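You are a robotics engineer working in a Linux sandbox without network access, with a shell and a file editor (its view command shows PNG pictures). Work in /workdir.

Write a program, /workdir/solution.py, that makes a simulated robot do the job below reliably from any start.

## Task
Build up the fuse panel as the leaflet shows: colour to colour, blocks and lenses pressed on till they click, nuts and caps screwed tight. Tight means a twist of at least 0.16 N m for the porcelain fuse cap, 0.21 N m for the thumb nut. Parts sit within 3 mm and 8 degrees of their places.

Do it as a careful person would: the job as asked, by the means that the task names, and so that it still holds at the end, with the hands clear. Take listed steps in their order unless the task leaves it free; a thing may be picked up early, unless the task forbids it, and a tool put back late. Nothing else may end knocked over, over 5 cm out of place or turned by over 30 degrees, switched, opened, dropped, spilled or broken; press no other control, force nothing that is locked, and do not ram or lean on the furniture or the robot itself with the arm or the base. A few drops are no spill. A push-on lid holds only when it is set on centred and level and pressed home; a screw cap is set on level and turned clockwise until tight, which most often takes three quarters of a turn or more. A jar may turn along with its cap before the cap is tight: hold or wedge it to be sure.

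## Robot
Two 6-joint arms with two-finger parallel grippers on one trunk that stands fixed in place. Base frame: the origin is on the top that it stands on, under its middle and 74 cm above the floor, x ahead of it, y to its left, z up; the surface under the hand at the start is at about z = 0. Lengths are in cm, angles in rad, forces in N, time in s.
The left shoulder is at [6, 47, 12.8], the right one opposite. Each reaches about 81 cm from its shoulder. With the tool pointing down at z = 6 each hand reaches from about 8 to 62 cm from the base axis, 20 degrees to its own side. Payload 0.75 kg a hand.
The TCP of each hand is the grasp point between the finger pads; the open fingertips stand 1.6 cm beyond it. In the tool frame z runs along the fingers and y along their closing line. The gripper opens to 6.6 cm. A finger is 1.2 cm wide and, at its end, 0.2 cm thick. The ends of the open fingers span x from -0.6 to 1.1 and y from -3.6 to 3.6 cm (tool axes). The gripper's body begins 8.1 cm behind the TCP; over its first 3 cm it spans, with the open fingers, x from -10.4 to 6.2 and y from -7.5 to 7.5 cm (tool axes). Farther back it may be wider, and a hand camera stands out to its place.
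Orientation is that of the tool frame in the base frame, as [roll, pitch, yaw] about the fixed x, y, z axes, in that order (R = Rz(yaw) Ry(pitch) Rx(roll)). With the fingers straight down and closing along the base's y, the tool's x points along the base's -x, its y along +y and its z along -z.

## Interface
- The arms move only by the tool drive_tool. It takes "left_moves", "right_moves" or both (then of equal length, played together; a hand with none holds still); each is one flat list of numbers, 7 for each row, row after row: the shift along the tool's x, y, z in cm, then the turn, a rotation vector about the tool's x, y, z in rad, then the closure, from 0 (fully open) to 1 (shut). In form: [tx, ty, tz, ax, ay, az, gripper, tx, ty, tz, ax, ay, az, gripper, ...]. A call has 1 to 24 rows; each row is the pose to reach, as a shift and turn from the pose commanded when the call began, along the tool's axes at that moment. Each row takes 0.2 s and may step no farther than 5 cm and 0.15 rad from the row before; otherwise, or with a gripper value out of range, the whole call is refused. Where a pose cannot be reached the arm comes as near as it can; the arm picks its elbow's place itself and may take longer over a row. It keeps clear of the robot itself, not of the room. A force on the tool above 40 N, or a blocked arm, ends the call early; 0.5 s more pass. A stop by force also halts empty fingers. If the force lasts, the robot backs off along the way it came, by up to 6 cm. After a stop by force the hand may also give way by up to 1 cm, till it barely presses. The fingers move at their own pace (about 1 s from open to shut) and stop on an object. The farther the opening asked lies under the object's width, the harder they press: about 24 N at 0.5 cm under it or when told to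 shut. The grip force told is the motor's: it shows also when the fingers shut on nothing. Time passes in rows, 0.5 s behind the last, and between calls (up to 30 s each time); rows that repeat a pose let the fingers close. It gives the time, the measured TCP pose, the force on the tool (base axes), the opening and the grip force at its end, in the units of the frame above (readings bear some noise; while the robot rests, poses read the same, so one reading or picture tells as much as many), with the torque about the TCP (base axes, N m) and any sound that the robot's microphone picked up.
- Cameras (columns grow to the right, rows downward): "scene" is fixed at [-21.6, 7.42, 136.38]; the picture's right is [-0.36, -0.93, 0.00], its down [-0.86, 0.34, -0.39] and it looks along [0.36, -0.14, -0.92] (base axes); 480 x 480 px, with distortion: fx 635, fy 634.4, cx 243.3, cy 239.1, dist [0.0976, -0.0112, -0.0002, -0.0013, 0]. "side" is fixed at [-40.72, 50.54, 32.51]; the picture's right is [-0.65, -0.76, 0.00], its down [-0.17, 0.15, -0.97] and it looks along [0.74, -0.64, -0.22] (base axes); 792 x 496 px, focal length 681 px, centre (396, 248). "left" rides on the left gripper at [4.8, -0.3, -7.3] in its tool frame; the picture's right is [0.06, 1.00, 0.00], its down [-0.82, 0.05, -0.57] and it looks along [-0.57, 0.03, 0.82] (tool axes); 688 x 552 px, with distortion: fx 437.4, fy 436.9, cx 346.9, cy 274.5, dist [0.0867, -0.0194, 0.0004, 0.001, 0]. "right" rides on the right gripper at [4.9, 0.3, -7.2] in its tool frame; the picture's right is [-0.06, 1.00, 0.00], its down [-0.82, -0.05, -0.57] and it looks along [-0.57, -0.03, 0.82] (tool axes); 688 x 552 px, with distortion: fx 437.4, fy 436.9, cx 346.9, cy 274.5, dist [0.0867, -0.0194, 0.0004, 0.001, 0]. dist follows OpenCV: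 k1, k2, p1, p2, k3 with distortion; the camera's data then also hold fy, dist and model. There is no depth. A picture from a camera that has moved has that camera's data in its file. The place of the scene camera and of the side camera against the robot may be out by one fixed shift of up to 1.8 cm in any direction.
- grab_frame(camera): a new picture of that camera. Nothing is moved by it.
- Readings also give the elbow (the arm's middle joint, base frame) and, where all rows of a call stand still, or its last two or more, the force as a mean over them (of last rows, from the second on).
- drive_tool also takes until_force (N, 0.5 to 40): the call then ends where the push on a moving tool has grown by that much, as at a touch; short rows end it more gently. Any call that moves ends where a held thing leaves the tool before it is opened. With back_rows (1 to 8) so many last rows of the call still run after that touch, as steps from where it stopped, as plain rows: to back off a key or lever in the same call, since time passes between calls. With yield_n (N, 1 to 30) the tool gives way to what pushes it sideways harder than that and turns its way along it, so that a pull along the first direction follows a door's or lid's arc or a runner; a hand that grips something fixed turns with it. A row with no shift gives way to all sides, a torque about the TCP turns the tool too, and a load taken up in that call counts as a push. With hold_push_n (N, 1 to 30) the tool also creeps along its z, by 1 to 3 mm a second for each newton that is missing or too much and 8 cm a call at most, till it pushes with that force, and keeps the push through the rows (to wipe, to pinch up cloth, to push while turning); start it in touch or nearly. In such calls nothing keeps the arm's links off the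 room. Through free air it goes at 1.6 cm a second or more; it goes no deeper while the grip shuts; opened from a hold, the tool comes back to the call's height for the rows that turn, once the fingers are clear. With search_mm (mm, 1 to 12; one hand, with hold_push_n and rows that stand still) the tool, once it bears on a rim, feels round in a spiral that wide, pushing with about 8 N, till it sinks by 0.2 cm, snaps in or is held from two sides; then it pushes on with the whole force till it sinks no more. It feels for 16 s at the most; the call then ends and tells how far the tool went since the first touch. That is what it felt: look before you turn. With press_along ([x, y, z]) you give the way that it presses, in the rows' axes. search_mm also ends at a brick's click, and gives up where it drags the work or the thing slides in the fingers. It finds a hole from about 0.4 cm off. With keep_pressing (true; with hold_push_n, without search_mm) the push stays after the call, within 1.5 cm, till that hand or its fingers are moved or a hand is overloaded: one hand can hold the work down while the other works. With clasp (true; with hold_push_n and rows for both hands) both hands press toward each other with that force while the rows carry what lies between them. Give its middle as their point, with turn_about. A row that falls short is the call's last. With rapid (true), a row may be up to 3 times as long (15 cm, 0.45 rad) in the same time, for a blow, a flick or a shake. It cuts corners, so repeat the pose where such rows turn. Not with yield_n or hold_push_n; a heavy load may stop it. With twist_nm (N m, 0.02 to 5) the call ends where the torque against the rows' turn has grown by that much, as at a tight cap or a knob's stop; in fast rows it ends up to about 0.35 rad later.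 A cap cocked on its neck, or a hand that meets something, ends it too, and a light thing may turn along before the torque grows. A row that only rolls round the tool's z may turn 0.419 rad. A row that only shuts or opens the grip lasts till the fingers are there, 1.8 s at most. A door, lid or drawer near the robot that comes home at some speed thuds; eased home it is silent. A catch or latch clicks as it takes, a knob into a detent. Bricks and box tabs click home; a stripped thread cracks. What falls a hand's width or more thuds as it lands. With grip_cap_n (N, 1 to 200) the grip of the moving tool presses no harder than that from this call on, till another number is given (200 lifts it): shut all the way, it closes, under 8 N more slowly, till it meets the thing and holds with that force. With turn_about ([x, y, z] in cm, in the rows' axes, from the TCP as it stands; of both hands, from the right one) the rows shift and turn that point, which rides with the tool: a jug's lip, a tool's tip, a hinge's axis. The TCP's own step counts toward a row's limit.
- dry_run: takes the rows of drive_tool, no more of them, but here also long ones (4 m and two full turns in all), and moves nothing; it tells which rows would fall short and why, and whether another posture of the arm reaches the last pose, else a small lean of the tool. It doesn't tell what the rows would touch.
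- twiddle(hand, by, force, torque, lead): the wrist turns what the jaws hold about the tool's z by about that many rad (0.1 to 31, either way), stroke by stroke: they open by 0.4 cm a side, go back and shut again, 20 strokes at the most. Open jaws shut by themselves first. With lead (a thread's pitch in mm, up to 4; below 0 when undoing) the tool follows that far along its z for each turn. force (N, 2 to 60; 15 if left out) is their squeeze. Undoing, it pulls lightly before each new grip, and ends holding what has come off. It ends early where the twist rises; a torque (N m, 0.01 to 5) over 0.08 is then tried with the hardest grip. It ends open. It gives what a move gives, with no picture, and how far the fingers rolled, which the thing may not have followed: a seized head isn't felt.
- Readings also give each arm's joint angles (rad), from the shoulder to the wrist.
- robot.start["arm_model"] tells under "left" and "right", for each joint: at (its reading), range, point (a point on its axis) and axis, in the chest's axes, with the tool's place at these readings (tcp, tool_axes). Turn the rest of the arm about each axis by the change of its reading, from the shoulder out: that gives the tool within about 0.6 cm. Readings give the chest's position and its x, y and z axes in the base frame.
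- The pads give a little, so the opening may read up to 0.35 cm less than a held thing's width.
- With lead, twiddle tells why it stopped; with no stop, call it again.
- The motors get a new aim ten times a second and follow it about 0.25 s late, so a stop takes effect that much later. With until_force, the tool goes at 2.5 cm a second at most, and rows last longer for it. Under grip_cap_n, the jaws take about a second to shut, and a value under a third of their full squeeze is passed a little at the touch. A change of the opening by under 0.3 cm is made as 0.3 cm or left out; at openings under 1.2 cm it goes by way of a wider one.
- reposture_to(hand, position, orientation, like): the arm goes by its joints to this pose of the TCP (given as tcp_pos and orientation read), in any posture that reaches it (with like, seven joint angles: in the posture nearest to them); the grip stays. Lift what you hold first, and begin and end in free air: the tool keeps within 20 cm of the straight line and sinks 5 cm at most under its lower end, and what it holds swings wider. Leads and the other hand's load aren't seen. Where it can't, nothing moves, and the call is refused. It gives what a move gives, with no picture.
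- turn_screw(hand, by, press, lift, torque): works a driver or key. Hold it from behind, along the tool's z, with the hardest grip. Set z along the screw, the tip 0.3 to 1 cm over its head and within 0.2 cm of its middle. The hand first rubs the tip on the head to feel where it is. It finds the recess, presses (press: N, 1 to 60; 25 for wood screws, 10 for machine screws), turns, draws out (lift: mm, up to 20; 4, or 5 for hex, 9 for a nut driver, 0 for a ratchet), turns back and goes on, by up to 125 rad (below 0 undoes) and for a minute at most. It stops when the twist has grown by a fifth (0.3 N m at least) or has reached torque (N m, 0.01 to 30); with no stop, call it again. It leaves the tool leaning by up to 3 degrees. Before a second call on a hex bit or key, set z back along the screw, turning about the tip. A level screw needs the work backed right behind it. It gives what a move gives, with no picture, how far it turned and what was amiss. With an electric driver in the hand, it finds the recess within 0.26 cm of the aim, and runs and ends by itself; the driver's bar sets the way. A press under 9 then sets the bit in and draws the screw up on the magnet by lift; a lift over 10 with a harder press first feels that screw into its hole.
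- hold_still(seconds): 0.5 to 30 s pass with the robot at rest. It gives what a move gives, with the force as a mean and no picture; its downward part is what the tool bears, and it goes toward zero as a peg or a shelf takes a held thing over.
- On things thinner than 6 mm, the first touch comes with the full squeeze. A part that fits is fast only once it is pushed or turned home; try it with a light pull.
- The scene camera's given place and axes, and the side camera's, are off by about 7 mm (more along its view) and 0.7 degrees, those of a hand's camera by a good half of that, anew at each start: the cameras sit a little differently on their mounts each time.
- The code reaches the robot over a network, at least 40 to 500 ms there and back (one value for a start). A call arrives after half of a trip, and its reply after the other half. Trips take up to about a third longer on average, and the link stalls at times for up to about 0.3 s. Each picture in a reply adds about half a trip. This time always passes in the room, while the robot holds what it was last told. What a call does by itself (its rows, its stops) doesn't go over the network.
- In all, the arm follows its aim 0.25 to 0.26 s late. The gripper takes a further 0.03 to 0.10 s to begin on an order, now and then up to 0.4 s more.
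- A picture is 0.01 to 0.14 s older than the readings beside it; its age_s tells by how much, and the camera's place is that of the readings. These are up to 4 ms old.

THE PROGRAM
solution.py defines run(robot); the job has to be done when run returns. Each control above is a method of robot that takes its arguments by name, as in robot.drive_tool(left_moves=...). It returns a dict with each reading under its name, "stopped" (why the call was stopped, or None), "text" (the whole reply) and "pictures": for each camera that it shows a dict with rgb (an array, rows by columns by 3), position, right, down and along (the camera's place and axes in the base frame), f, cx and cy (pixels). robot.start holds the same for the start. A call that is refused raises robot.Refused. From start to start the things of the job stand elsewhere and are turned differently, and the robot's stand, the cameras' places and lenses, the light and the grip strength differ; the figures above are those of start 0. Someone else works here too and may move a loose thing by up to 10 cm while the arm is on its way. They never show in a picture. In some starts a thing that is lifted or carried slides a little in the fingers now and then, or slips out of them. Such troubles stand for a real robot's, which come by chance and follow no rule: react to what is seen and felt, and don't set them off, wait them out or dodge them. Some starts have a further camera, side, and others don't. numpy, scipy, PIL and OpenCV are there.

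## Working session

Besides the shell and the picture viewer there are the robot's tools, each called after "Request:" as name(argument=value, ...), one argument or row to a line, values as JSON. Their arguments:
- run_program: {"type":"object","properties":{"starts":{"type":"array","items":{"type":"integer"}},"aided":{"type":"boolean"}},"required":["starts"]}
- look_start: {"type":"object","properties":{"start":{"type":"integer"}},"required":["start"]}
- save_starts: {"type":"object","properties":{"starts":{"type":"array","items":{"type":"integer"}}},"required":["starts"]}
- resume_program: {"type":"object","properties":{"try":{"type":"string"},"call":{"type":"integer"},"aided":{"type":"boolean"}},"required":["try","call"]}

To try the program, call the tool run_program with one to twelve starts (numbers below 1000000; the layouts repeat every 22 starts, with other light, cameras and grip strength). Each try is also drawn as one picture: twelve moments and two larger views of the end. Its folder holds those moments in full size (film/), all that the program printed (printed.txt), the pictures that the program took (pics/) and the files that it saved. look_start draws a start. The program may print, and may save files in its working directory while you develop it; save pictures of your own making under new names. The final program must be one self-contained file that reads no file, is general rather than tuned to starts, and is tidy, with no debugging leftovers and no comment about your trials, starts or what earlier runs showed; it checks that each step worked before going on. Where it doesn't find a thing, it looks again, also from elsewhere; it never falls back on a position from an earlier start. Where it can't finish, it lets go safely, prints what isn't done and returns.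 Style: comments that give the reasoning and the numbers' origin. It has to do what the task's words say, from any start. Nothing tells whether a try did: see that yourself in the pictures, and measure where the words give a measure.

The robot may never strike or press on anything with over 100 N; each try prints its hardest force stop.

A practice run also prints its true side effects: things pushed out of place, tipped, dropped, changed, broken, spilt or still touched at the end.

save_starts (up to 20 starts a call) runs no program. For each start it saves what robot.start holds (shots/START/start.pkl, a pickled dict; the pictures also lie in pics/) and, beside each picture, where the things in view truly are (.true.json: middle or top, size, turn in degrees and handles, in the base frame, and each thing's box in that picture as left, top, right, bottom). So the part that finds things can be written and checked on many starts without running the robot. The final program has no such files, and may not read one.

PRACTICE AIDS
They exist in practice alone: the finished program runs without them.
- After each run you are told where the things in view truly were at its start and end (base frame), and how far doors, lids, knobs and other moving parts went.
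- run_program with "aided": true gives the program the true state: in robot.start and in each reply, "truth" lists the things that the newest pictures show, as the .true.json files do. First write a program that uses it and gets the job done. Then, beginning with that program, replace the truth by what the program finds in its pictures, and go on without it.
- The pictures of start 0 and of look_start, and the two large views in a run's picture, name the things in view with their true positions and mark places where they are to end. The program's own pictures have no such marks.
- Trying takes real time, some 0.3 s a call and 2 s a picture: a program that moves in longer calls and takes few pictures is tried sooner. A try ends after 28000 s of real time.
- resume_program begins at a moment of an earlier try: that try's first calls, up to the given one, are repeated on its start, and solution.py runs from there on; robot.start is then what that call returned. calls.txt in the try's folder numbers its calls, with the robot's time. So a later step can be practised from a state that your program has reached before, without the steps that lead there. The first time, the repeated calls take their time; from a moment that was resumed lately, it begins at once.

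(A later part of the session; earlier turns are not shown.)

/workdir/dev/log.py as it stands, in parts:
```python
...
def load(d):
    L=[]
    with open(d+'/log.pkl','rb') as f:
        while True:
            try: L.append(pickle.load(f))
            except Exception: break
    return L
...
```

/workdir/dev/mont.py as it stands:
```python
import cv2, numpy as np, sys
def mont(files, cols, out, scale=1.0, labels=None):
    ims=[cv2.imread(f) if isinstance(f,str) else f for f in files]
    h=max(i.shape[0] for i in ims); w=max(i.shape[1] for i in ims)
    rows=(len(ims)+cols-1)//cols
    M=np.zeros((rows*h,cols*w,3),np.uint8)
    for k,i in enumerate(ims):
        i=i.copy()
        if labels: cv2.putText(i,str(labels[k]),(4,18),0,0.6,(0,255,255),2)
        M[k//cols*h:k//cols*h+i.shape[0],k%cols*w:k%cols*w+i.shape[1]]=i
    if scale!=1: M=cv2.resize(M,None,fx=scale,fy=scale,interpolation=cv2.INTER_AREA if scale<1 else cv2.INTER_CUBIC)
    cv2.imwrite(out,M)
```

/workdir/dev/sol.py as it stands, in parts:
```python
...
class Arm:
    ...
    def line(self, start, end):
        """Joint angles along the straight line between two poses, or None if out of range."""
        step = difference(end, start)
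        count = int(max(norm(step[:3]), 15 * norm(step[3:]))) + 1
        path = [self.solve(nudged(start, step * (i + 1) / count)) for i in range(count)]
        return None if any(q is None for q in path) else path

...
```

Request:
run_program(
  starts=[0,3,6],
)

```text
start 0: the program crashed; ended at 42 s after 45 calls; force stops 0; side effects: none; picture: runs/007_start0/film.png
truly, at the start (base frame, cm): fuse panel middle [28.4, -14.6, 3.0], turned -94.0 degrees; cover plate middle [44.7, -15.5, 0.9], turned -89.0 degrees; green gauge ring middle [12.7, 20.1, 0.9], turned 85.0 degrees; green fuse cartridge middle [50.2, 10.4, 2.4], turned 116.0 degrees; red gauge ring middle [32.1, 8.2, 0.9], turned 140.0 degrees; red fuse cartridge middle [25.9, 13.7, 2.4], turned 26.0 degrees; blue gauge ring middle [16.9, -9.1, 0.9], turned -59.0 degrees; blue fuse cartridge middle [33.5, 14.5, 2.4], turned -45.0 degrees; blue terminal block middle [35.5, -41.7, 0.8], turned -34.0 degrees; green terminal block middle [15.8, -26.2, 0.8], turned -56.0 degrees; thumb nut middle [41.6, -51.7, 0.8], turned 23.0 degrees; thumb nut middle [16.9, -34.9, 0.8], turned -18.0 degrees; lamp lens middle [16.2, -15.9, 1.1], turned -72.0 degrees; lamp lens middle [34.5, -34.4, 1.1], turned 15.0 degrees; lamp lens middle [56.2, -42.9, 1.1], turned -95.0 degrees; porcelain fuse cap middle [30.8, 20.7, 2.1], turned -132.0 degrees
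truly, at the end (base frame, cm): fuse panel middle [28.4, -14.6, 3.0], turned -94.0 degrees; cover plate middle [44.7, -15.5, 0.9], turned -89.0 degrees; green gauge ring middle [12.7, 20.1, 0.9], turned 85.0 degrees; green fuse cartridge middle [50.2, 10.4, 2.4], turned 116.0 degrees; red gauge ring middle [32.1, 8.2, 0.9], turned 140.0 degrees; red fuse cartridge middle [25.9, 13.7, 2.4], turned 26.0 degrees; blue gauge ring middle [16.9, -9.1, 0.9], turned -59.0 degrees; blue fuse cartridge middle [33.5, 14.5, 2.4], turned -45.0 degrees; blue terminal block middle [35.5, -41.7, 0.8], turned -34.0 degrees; green terminal block middle [15.8, -26.2, 0.8], turned -56.0 degrees; thumb nut middle [41.6, -51.7, 0.8], turned 23.0 degrees; thumb nut middle [16.9, -34.9, 0.8], turned -18.0 degrees; lamp lens middle [16.2, -15.9, 1.1], turned -72.0 degrees; lamp lens middle [34.5, -34.4, 1.1], turned 15.0 degrees; lamp lens middle [56.2, -42.9, 1.1], turned -95.0 degrees; porcelain fuse cap middle [30.8, 20.7, 2.1], turned -132.0 degrees
Traceback (most recent call last):
  File "solution.py", line 1736, in run
    go(s*.05*np.array([1,1,1,1,-1,1]),n);go(cur,3);a.set_opening(3 if s>0 else 5);go(cur)
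    ~~^^^^^^^^^^^^^^^^^^^^^^^^^^^^^^^^^^
  File "solution.py", line 1731, in go
    a.take(robot.drive_tool(**a.rows(q0+cur,list(np.linspace(q0+cur,q0+off,n+1)[1:])),**kw));cur=off
           ~~~~~~~~~~~~~~~~^^^^^^^^^^^^^^^^^^^^^^^^^^^^^^^^^^^^^^^^^^^^^^^^^^^^^^^^^^^^^^^^
  File "solution.py", line 1706, in call
    r=getattr(s.r,name)(**kw);s.n+=1;s.dump(name,kw,r);return r
Refused: row 1 steps farther than a row can; nothing moved

start 3: the program crashed; ended at 37 s after 45 calls; force stops 0; side effects: none; picture: runs/007_start3/film.png
truly, at the start (base frame, cm): fuse panel middle [16.0, -12.3, 3.0], turned -91.0 degrees; cover plate middle [36.4, -9.9, 0.9], turned 88.0 degrees; green gauge ring middle [20.5, 11.7, 0.9], turned -138.0 degrees; green fuse cartridge middle [27.3, 26.9, 2.4], turned -142.0 degrees; red gauge ring middle [40.1, 30.3, 0.9], turned 71.0 degrees; red fuse cartridge middle [36.5, 18.9, 2.4], turned 115.0 degrees; blue gauge ring middle [50.2, 15.9, 0.9], turned 104.0 degrees; blue fuse cartridge middle [12.8, 14.1, 2.4], turned -172.0 degrees; blue terminal block middle [24.5, -45.0, 0.8], turned -88.0 degrees; green terminal block middle [31.4, -34.3, 0.8], turned 30.0 degrees; thumb nut middle [37.5, -42.7, 0.8], turned -37.0 degrees; thumb nut middle [22.5, -38.1, 0.8], turned -89.0 degrees; lamp lens middle [26.1, -32.6, 1.1], turned 111.0 degrees; lamp lens middle [47.5, -32.1, 1.1], turned -162.0 degrees; lamp lens middle [47.0, -38.9, 1.1], turned 157.0 degrees; porcelain fuse cap middle [29.0, 8.6, 2.1], turned -85.0 degrees
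truly, at the end (base frame, cm): fuse panel middle [16.0, -12.3, 3.0], turned -91.0 degrees; cover plate middle [36.4, -9.9, 0.9], turned 88.0 degrees; green gauge ring middle [20.5, 11.7, 0.9], turned -138.0 degrees; green fuse cartridge middle [27.3, 26.9, 2.4], turned -142.0 degrees; red gauge ring middle [40.1, 30.3, 0.9], turned 71.0 degrees; red fuse cartridge middle [36.5, 18.9, 2.4], turned 115.0 degrees; blue gauge ring middle [50.2, 15.9, 0.9], turned 104.0 degrees; blue fuse cartridge middle [12.8, 14.1, 2.4], turned -172.0 degrees; blue terminal block middle [24.5, -45.0, 0.8], turned -88.0 degrees; green terminal block middle [31.4, -34.3, 0.8], turned 30.0 degrees; thumb nut middle [37.5, -42.7, 0.8], turned -37.0 degrees; thumb nut middle [22.5, -38.1, 0.8], turned -89.0 degrees; lamp lens middle [26.1, -32.6, 1.1], turned 111.0 degrees; lamp lens middle [47.5, -32.1, 1.1], turned -162.0 degrees; lamp lens middle [47.0, -38.9, 1.1], turned 157.0 degrees; porcelain fuse cap middle [29.0, 8.6, 2.1], turned -85.0 degrees
Traceback (most recent call last):
  File "solution.py", line 1736, in run
    go(s*.05*np.array([1,1,1,1,-1,1]),n);go(cur,3);a.set_opening(3 if s>0 else 5);go(cur)
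    ~~^^^^^^^^^^^^^^^^^^^^^^^^^^^^^^^^^^
  File "solution.py", line 1731, in go
    a.take(robot.drive_tool(**a.rows(q0+cur,list(np.linspace(q0+cur,q0+off,n+1)[1:])),**kw));cur=off
           ~~~~~~~~~~~~~~~~^^^^^^^^^^^^^^^^^^^^^^^^^^^^^^^^^^^^^^^^^^^^^^^^^^^^^^^^^^^^^^^^
  File "solution.py", line 1706, in call
    r=getattr(s.r,name)(**kw);s.n+=1;s.dump(name,kw,r);return r
Refused: row 1 steps farther than a row can; nothing moved

start 6: the program crashed; ended at 48 s after 45 calls; force stops 0; side effects: none; picture: runs/007_start6/film.png
truly, at the start (base frame, cm): fuse panel middle [23.4, -10.8, 3.0], turned -91.0 degrees; cover plate middle [39.5, -10.0, 0.9], turned -90.0 degrees; green gauge ring middle [27.6, 21.7, 0.9], turned 156.0 degrees; green fuse cartridge middle [31.5, 6.9, 2.4], turned 167.0 degrees; red gauge ring middle [11.7, 4.5, 0.9], turned -15.0 degrees; red fuse cartridge middle [10.1, -4.8, 2.4], turned -109.0 degrees; blue gauge ring middle [14.5, 20.6, 0.9], turned -63.0 degrees; blue fuse cartridge middle [47.1, 15.8, 2.4], turned -33.0 degrees; blue terminal block middle [39.2, -29.0, 0.8], turned 24.0 degrees; green terminal block middle [31.8, -41.8, 0.8], turned -13.0 degrees; thumb nut middle [39.6, -40.0, 0.8], turned 9.0 degrees; thumb nut middle [19.1, -29.2, 0.8], turned 145.0 degrees; lamp lens middle [39.2, -45.0, 1.1], turned -165.0 degrees; lamp lens middle [12.2, -31.3, 1.1], turned 141.0 degrees; lamp lens middle [2.6, -12.3, 1.1], turned 73.0 degrees; porcelain fuse cap middle [26.0, 14.4, 2.1], turned 112.0 degrees
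truly, at the end (base frame, cm): fuse panel middle [23.4, -10.8, 3.0], turned -91.0 degrees; cover plate middle [39.5, -10.0, 0.9], turned -90.0 degrees; green gauge ring middle [27.6, 21.7, 0.9], turned 156.0 degrees; green fuse cartridge middle [31.5, 6.9, 2.4], turned 167.0 degrees; red gauge ring middle [11.7, 4.5, 0.9], turned -15.0 degrees; red fuse cartridge middle [10.1, -4.8, 2.4], turned -109.0 degrees; blue gauge ring middle [14.5, 20.6, 0.9], turned -63.0 degrees; blue fuse cartridge middle [47.1, 15.8, 2.4], turned -33.0 degrees; blue terminal block middle [39.2, -29.0, 0.8], turned 24.0 degrees; green terminal block middle [31.8, -41.8, 0.8], turned -13.0 degrees; thumb nut middle [39.6, -40.0, 0.8], turned 9.0 degrees; thumb nut middle [19.1, -29.2, 0.8], turned 145.0 degrees; lamp lens middle [39.2, -45.0, 1.1], turned -165.0 degrees; lamp lens middle [12.2, -31.3, 1.1], turned 141.0 degrees; lamp lens middle [2.6, -12.3, 1.1], turned 73.0 degrees; porcelain fuse cap middle [26.0, 14.4, 2.1], turned 112.0 degrees
Traceback (most recent call last):
  File "solution.py", line 1736, in run
    go(s*.05*np.array([1,1,1,1,-1,1]),n);go(cur,3);a.set_opening(3 if s>0 else 5);go(cur)
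    ~~^^^^^^^^^^^^^^^^^^^^^^^^^^^^^^^^^^
  File "solution.py", line 1731, in go
    a.take(robot.drive_tool(**a.rows(q0+cur,list(np.linspace(q0+cur,q0+off,n+1)[1:])),**kw));cur=off
           ~~~~~~~~~~~~~~~~^^^^^^^^^^^^^^^^^^^^^^^^^^^^^^^^^^^^^^^^^^^^^^^^^^^^^^^^^^^^^^^^
  File "solution.py", line 1706, in call
    r=getattr(s.r,name)(**kw);s.n+=1;s.dump(name,kw,r);return r
Refused: row 1 steps farther than a row can; nothing moved
```

```bash
cd /workdir/dev; cat > g8.py <<'E'
from log import load
import numpy as np,cv2
from mont import mont
ims=[]
for d in ('007_start0','007_start3','007_start6'):
    S=[e['kw'] for e in load('../runs/'+d) if e['name']=='note'];off=np.array([s['off'][0] for s in S])*1e3;q=np.array([s['qr'] for s in S]);q=(q-q[0])*1e3
    for j in range(6):
        im=np.full((250,250,3),255,np.uint8);P=np.c_[125+off*4,125-q[:,j]*4].astype(np.int32)
        for k in range(-30,31,10): cv2.line(im,(125+k*4,0),(125+k*4,250),(220,220,220));cv2.line(im,(0,125+k*4),(250,125+k*4),(220,220,220))
        cv2.polylines(im,[P],False,(0,0,0));[cv2.circle(im,tuple(p),2,(0,0,255),-1) for p in P];ims.append(im)
mont(ims,6,'../v/m1.png')
E
python3 g8.py
```

```text
(no output)
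```

View /workdir/v/m1.png

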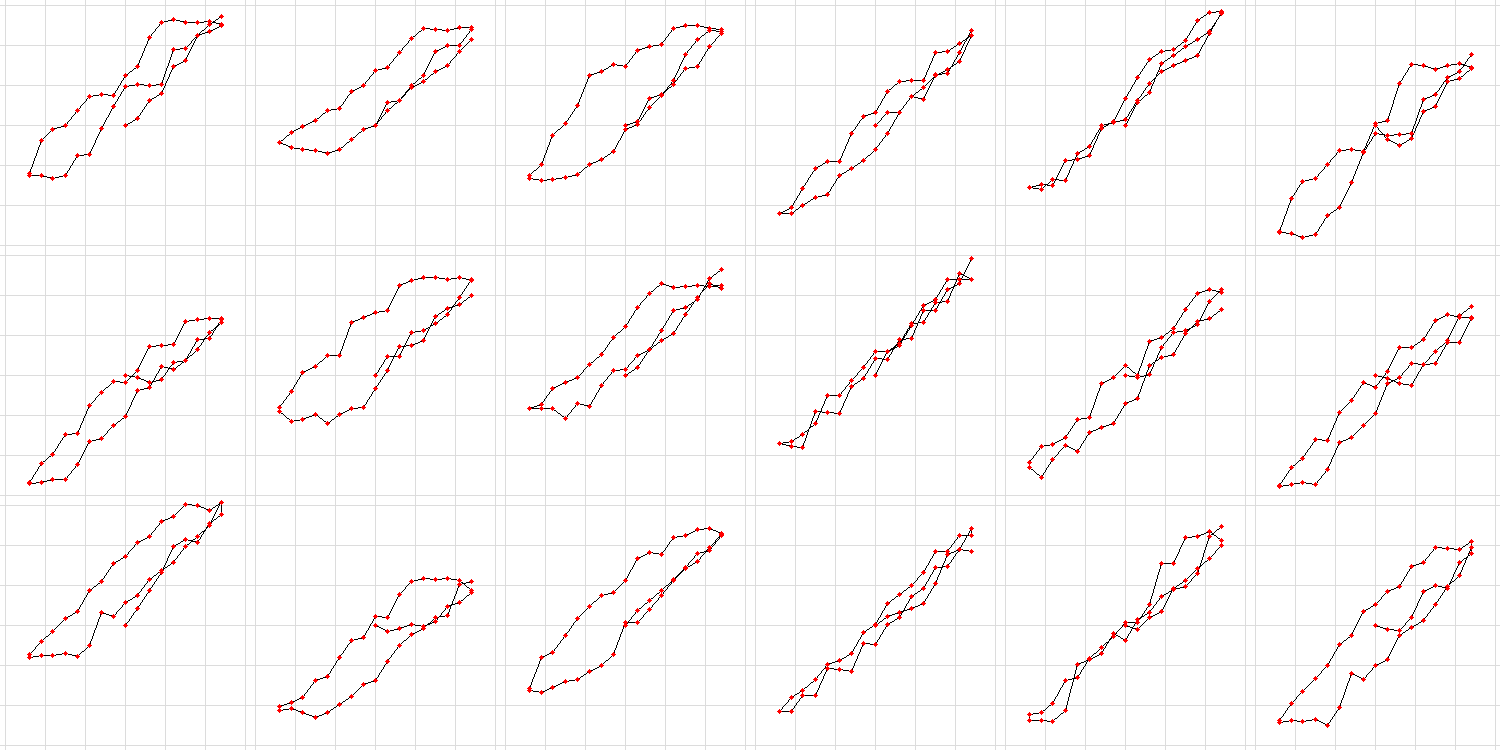

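```bash
cd /workdir/dev; python3 - <<'E'
from log import load
import collections,glob,os
for d in ['007_start0','007_start3','006_start0','006_start12','005_start0','005_start9','003_start0']:
    L=[e for e in load('../runs/'+d) if e['name']!='note'];T=collections.Counter();N=collections.Counter();S=collections.Counter();c=0
    for a,b in zip(L,L[1:]):
        T[b['name']]+=b['t']-a['t'];N[b['name']]+=1
        if 'clock' in b['r']: S[b['name']]+=b['r']['clock']-c;c=b['r']['clock']
    print(d,'real',round(L[-1]['t']),'sim',c,{k:(N[k],round(T[k]),round(S[k])) for k in T})
E
free -m; du -sh /workdir/runs; df -h /workdir | tail -1
```

```text
007_start0 real 34 sim 41.6 {'drive_tool': (44, 34, 42)}
007_start3 real 32 sim 37.0 {'drive_tool': (44, 32, 37)}
006_start0 real 2374 sim 1377.9 {'drive_tool': (452, 1421, 938), 'grab_frame': (180, 183, 0), 'twiddle': (8, 770, 440)}
006_start12 real 2693 sim 1629.4 {'drive_tool': (457, 1328, 1064), 'grab_frame': (191, 222, 0), 'twiddle': (11, 1143, 566)}
005_start0 real 383 sim 318.2 {'drive_tool': (111, 302, 318), 'grab_frame': (68, 81, 0)}
005_start9 real 343 sim 278.8 {'drive_tool': (98, 266, 279), 'grab_frame': (62, 77, 0)}
               total        used        free      shared  buff/cache   available
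Mem:            3984         398        3363          13         451        3586
Swap:              0           0           0
1.2G	/workdir/runs
/dev/vda        252G  3.1G   79G   4% /Traceback (most recent call last):
  File "<stdin>", line 4, in <module>
  File "/workdir/dev/log.py", line 19, in load
    with open(d+'/log.pkl','rb') as f:
         ~~~~^^^^^^^^^^^^^^^^^^^
FileNotFoundError: [Errno 2] No such file or directory: '../runs/003_start0/log.pkl'
```

```bash
cd /workdir; wc -l src/*.py; cat src/s1_geometry.py src/s2_models.py
```

```text
  162 src/s1_geometry.py
  150 src/s2_models.py
  330 src/s3_vision.py
  206 src/s4_arm.py
  204 src/s5_parts.py
  125 src/s6_scene.py
  300 src/s7_motion.py
  212 src/s8_handling.py
 1689 total
from collections import namedtuple
from copy import copy
from dataclasses import dataclass, replace
from functools import lru_cache
from itertools import combinations, islice, product

import cv2
import numpy as np
from scipy.optimize import least_squares
from scipy.spatial.transform import Rotation

cv2.setNumThreads(1)


class Trouble(Exception):
    """A step did not work out; the message says which."""


# ---------------------------------------------------------------- geometry
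# Poses are 4 x 4 matrices; lengths are in cm, angles in rad.

X, Y, Z = np.eye(3)
norm = np.linalg.norm


def rot_x(a):
    c, s = np.cos(a), np.sin(a)
    return np.array([[1, 0, 0], [0, c, -s], [0, s, c]])


def rot_y(a):
    c, s = np.cos(a), np.sin(a)
    return np.array([[c, 0, s], [0, 1, 0], [-s, 0, c]])


def rot_z(a):
    c, s = np.cos(a), np.sin(a)
    return np.array([[c, -s, 0], [s, c, 0], [0, 0, 1]])


def rot(vector):
    return cv2.Rodrigues(np.array(vector, float))[0]


def rotvec(R):
    return Rotation.from_matrix(R).as_rotvec()


def pose(R=np.eye(3), p=(0, 0, 0)):
    T = np.eye(4)
    T[:3, :3], T[:3, 3] = R, p
    return T


def shift(x=0., y=0., z=0.):
    return pose(p=(x, y, z))


def inv(T):
    return pose(T[:3, :3].T, -T[:3, :3].T @ T[:3, 3])


def apply(T, points):
    return np.asarray(points) @ T[:3, :3].T + T[:3, 3]


def nudged(T, step):
    """T shifted by step[:3] and turned about its own origin by step[3:], in the outer axes."""
    return pose(rot(step[3:]) @ T[:3, :3], T[:3, 3] + step[:3])


def difference(T, origin):
    """The step that nudges origin to T."""
    return np.r_[T[:3, 3] - origin[:3, 3], rotvec(T[:3, :3] @ origin[:3, :3].T)]


def angle_between(a, b):
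    return np.arccos(np.clip(a @ b / norm(a) / norm(b), -1, 1))


def swing(a, b):
    """The smallest rotation that takes the direction a to the direction b."""
    axis = np.cross(a, b)
    return rot(axis / max(norm(axis), 1e-9) * angle_between(a, b))


def yaw_of(T):
    return np.arctan2(T[1, 0], T[0, 0])


def wrap(a):
    return (a + np.pi) % (2 * np.pi) - np.pi


DOWN = np.diag([-1., 1., -1.])      # fingers straight down, closing along y


# -------------------------------------------------------------- kinematics
# Link lengths and joint ranges are those of robot.start["arm_model"]. Of its
# seven joints the third never moves; the other six are a waist, a shoulder,
# an elbow and a spherical wrist.

UPPER_ARM = np.array([5.955, 0., 30.])
FOREARM = 30.
HAND = 19.975
# Inside the true ranges by a margin for the readings' errors. The elbow is
# kept bent and the wrist on one side of its singularity, so that every pose
# has one posture and straight joint paths join all postures.
JOINT_LOW = np.array([-2.9, -1.7, .5, -1.9, .35, -2.93])
JOINT_HIGH = np.array([2.9, 1.15, 2.95, 1.9, 2.12, 2.93])


def links(shoulder, q):
    """Elbow, wrist, the six joint axes and the tool's pose at the joint angles q."""
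    waist = rot_z(q[0])
    upper = waist @ rot_y(q[1])
    fore = upper @ rot_y(q[2])
    rolled = fore @ rot_z(q[3])
    tool = rolled @ rot_y(q[4]) @ rot_z(q[5])
    elbow = shoulder + upper @ UPPER_ARM
    wrist = elbow + FOREARM * fore[:, 2]
    axes = np.array([Z, waist[:, 1], waist[:, 1], fore[:, 2], rolled[:, 1], tool[:, 2]])
    return elbow, wrist, axes, pose(tool, wrist + HAND * tool[:, 2])


def forward(shoulder, q):
    return links(shoulder, q)[3]


def inverse(shoulder, T):
    """The joint angles for the tool pose T, or None beyond the arm's length."""
    x, y, z = T[:3, 3] - HAND * T[:3, 2] - shoulder
    upper, crook = norm(UPPER_ARM), np.arctan2(UPPER_ARM[0], UPPER_ARM[2])
    cosine = (x * x + y * y + z * z - upper ** 2 - FOREARM ** 2) / (2 * upper * FOREARM)
    if abs(cosine) > 1:
        return None
    bend = np.arccos(cosine)
    q0, q2 = np.arctan2(y, x), bend + crook
    q1 = np.arctan2(np.hypot(x, y), z) - crook - np.arctan2(FOREARM * np.sin(bend),
                                                            upper + FOREARM * cosine)
    W = (rot_z(q0) @ rot_y(q1 + q2)).T @ T[:3, :3]
    return np.array([q0, q1, q2, np.arctan2(W[1, 2], W[0, 2]),
                     np.arccos(np.clip(W[2, 2], -1, 1)), np.arctan2(W[2, 1], -W[2, 0])])


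def jacobian(shoulder, q, point):
    """Shift of a point that rides on the tool, and the tool's turn, per rad of each joint."""
    elbow, wrist, axes, _ = links(shoulder, q)
    pivots = np.array([shoulder, shoulder, elbow, wrist, wrist, wrist])
    return np.r_[np.cross(axes, point - pivots).T, axes.T]


def weight_torque(shoulder, q):
    """Torque (N m) of the arm's own weight about each joint, for links of about 0.75 kg."""
    elbow, wrist, axes, tool = links(shoulder, q)
    pivots = np.array([shoulder, shoulder, elbow, wrist, wrist, wrist])
    torque = np.zeros(6)
    for centre, joints in (((shoulder + elbow) / 2, 2), ((elbow + wrist) / 2, 3),
                           (wrist + 9 * tool[:3, 2], 6)):
        lever = (centre - pivots[:joints]) / 100
        torque[:joints] += 7.3 * (lever[:, 0] * axes[:joints, 1] - lever[:, 1] * axes[:joints, 0])
    return torque


# ------------------------------------------------------------------ models
# A model is a list of convex shapes. Dimensions were measured by fitting
# these shapes to hand-camera pictures from many sides.

# layer: higher ones cover lower ones. foot: edges below this z lie in their
# own shadow and are not used. facing: a flat mark that shows to this side only.
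# glossy: a flat face that may mirror a lamp.
Shape = namedtuple('Shape', 'points colour layer foot facing glossy',
                   defaults=(0, -99., None, False))


def lathe(profile, x=0., y=0., sides=32):
    """Points of a body of revolution with the given (radius, z) profile."""
    a = np.arange(sides) * 2 * np.pi / sides
    return np.concatenate([np.c_[x + r * np.cos(a), y + r * np.sin(a), np.full(sides, z)]
                           for r, z in profile])


def box(x, y, size_x, size_y, bottom, top, rounding=0.):
    signs = np.array(list(product((-1, 1), repeat=3)))
    half = np.array([size_x, size_y, top - bottom]) / 2 - rounding
    corners = signs * half + [x, y, (bottom + top) / 2]
    if not rounding:
        return corners
    octant = [[np.cos(a) * np.cos(e), np.sin(a) * np.cos(e), np.sin(e)]
              for a in np.radians([0, 30, 60, 90]) for e in np.radians([0, 30, 60])] + [Z]
    return (corners[:, None] + rounding * signs[:, None] * np.array(octant)).reshape(-1, 3)


# The panel's frame: x along the board, y toward the sockets, z = 0 on the table.
BOARD = (26., 13.6, 1.4)
SOCKETS = {'green': (-6.5, 3.), 'red': (0., 3.), 'blue': (6.5, 3.)}
CLIPS = {'blue': (-10.8, 2.6), 'green': (10.8, 2.6)}
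LAMPS = [(-6.5, -4.2), (0., -4.2), (6.5, -4.2)]
STUDS = [(-10.8, -4.2), (10.8, -4.2)]
POSTS = [(-10.8, 6.25), (10.8, 6.25)]
NECK_TOP, SPACER_TOP, BULB_TOP, STUD_TOP = 4.01, 3.92, 5.49, 5.96
PLATE, RIB_Y, RIB_TOP = .3, -1., 1.7        # the cover's thickness, and the rib that it is held by


def bare_panel():
    top = BOARD[2]
    shapes = [Shape(box(0, 0, 25.91, 13.55, 0, top, .08), 'board', 0, 1.)]
    for x, y in SOCKETS.values():
        shapes += [Shape(box(x, y, 5.15, 5.15, top, 3.01, .2), 'white', 2, 2.5),
                   Shape(lathe([(1.65, 3.01), (1.65, 3.91), (1.55, NECK_TOP)], x, y), 'brass', 3),
                   Shape(lathe([(1.35, NECK_TOP)], x, y), 'any', 3)]
    for x, y in LAMPS:
        shapes += [Shape(lathe([(.71, top), (.71, 4.37)], x, y), 'black', 4),
                   Shape(lathe([(.54, 4.37), (.54, 5.16), (.38, BULB_TOP)], x, y), 'bulb', 4)]
    for colour, (x, y) in CLIPS.items():
        shapes.append(Shape(box(x, y, 1.43, 4.6, top, top), colour, 1))
        for end in (-1, 1):
            shapes += [Shape(box(x, y + end * 2.1, 2.2, 1.1, top, 2.), 'any', 2),
                       Shape(box(x, y + end * 2.51, 2.2, .28, 2., 2.), 'steel', 2.5)]
    for places, radius in ((STUDS, .8), (POSTS, .4)):
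        for x, y in places:
            shapes += [Shape(lathe([(radius, top), (radius, SPACER_TOP)], x, y), 'any', 4),
                       Shape(lathe([(radius, SPACER_TOP)], x, y), 'steel', 4)]
    for x, y in STUDS:
        shapes.append(Shape(lathe([(.39, SPACER_TOP), (.39, 5.76), (.24, STUD_TOP)], x, y),
                            'steel', 4))
    return shapes


def disc(radius, z, colour, x=0., y=0., layer=0, side=1, glossy=False):
    return Shape(lathe([(radius, z)], x, y), colour, layer, facing=side * Z, glossy=glossy)


@lru_cache(maxsize=None)
def part_model(kind, colour):
    """A part's shapes, upright as it is built in, with z = 0 at its underside."""
    if kind == 'ring':
        return [Shape(lathe([(1.25, 0), (1.25, 1.78)]), 'dark ' + colour, foot=.5),
                disc(1.25, 1.78, colour, glossy=True), disc(.57, 1.58, 'black', layer=1),
                disc(.57, 0, 'black', layer=1, side=-1)]
    if kind == 'nut':
        return [Shape(lathe([(.85, 0), (.85, .5)]), 'brass', foot=.3),
                Shape(lathe([(1.46, .5), (1.46, 1.5)]), 'dark brass', foot=.3),
                disc(1.46, 1.5, 'brass', glossy=True), disc(.42, 1.5, 'dark brass'),
                disc(1.46, .5, 'brass', side=-1, glossy=True), disc(.45, 0, 'black', side=-1)]
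    if kind == 'lens':
        return [Shape(lathe([(1.03, 0), (1.03, 1.64), (.83, 1.95), (.3, 2.08)]), 'orange'),
                disc(.72, 0, 'any', side=-1)]
    if kind == 'block':
        return [Shape(box(0, 0, 1.47, 4.55, 0, 2.04, .1), colour)] + [
            disc(.26, 2.08, 'brass', y=y, layer=1) for y in (-1.45, -.48, .48, 1.45)]
    if kind == 'cartridge':
        body = [(.5, 0, 1.25, 'any'), (1.05, 1.25, 2.2, 'dark white'), (1.05, 2.2, 3.75, colour),
                (1.05, 3.75, 4.5, 'white'), (.9, 4.5, 4.8, 'steel')]
        return [Shape(lathe([(r, low), (r, high)]), coat, glossy=coat == 'steel')
                for r, low, high, coat in body] + [disc(.54, 4.8, colour)]
    if kind == 'cap':
        return [Shape(lathe([(1.97, 0), (1.97, 1.42)]), 'brass'), disc(1.75, 0, 'any', side=-1),
                Shape(lathe([(2.07, 1.42), (2.07, 5.3), (1.77, 5.8)]), 'white'),
                disc(.66, 5.8, 'dark grey')]
    # The cover, in the frame of the panel that it fits.
    shapes = [Shape(box(0, 0, 26, 13.6, PLATE, PLATE), 'grey'),
              Shape(box(0, RIB_Y, 17.5, .8, PLATE, RIB_TOP), 'any', 2)]
    for name, (x, y) in SOCKETS.items():
        shapes += [Shape(lathe([(2.79, PLATE)], x, y + .03, 64), name, 1),
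                   Shape(lathe([(2.4, PLATE)], x, y + .03, 64), 'any', 1)]
    return shapes + [disc(radius, PLATE, 'table', x, y, 1)
                     for places, radius in ((LAMPS, .83), (STUDS, .47)) for x, y in places]


def placed(model, T, layer, floor):
    """What shows above a floor of a model that is moved into another model's frame."""
    shapes = [s._replace(points=apply(T, s.points), layer=layer, foot=floor + .1,
                         facing=None if s.facing is None else T[:3, :3] @ s.facing) for s in model]
    return [s._replace(points=np.maximum(s.points, [-99, -99, floor]))
            for s in shapes if s.points[:, 2].max() > floor + .05]


def panel_model(built):
    """The panel with the parts that have been built in."""
    model = bare_panel()
    covers = [part for part in built if part.kind == 'cover']
    layer, floor = (9, SPACER_TOP + PLATE) if covers else (4, NECK_TOP)
    for cover in covers:
        standing = [shape for shape in model if shape.layer == 4]
        necks = [shape._replace(layer=8, foot=3.8) for shape in model if shape.layer == 3]
        plate = [shape._replace(points=apply(cover.pose, shape.points), layer=(5, 6, 9)[shape.layer],
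                                colour='any' if shape.colour == 'table' else shape.colour)
                 for shape in cover.model]
        model += plate + necks + placed(standing, np.eye(4), layer, floor)
    for part in built:
        if part.kind == 'block':
            model += placed(part.model, part.pose, 2.7, 2.)
        elif part.kind not in ('ring', 'cover'):
            model += placed(part.model, part.pose, layer + .1 * (part.kind != 'cartridge'), floor)
    return model


def finger_shapes(width):
    """The edges of both fingers that the hand's camera sees, in the tool's frame."""
    blade = np.array([[.873, 0, 1.6], [.873, .132, 1.6], [-.13, 0, 1.586],
                      [-2.148, .565, -4], [1.585, 1.782, -2]])
    return [Shape((blade + [0, width / 2, 0]) * [1, side, 1], 'black', foot=-1.95)
            for side in (-1, 1)]


def finger_screens(width):
    """Hulls that cover all of the fingers and their carriages in the hand's picture."""
    blade = [[.873, 0, 1.6], [.873, .132, 1.6], [-.13, 0, 1.586], [-3.05, .82, -6.5], [1.98, 2.7, -4]]
    carriage = [[2.52, .6, -4.2], [2.52, 9, -4.2], [-3.05, 9, -6.5], [-3.05, .82, -6.5]]
    return [(np.array(hull) + [0, width / 2, 0]) * [1, side, 1]
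            for hull in (blade, carriage) for side in (-1, 1)]
```

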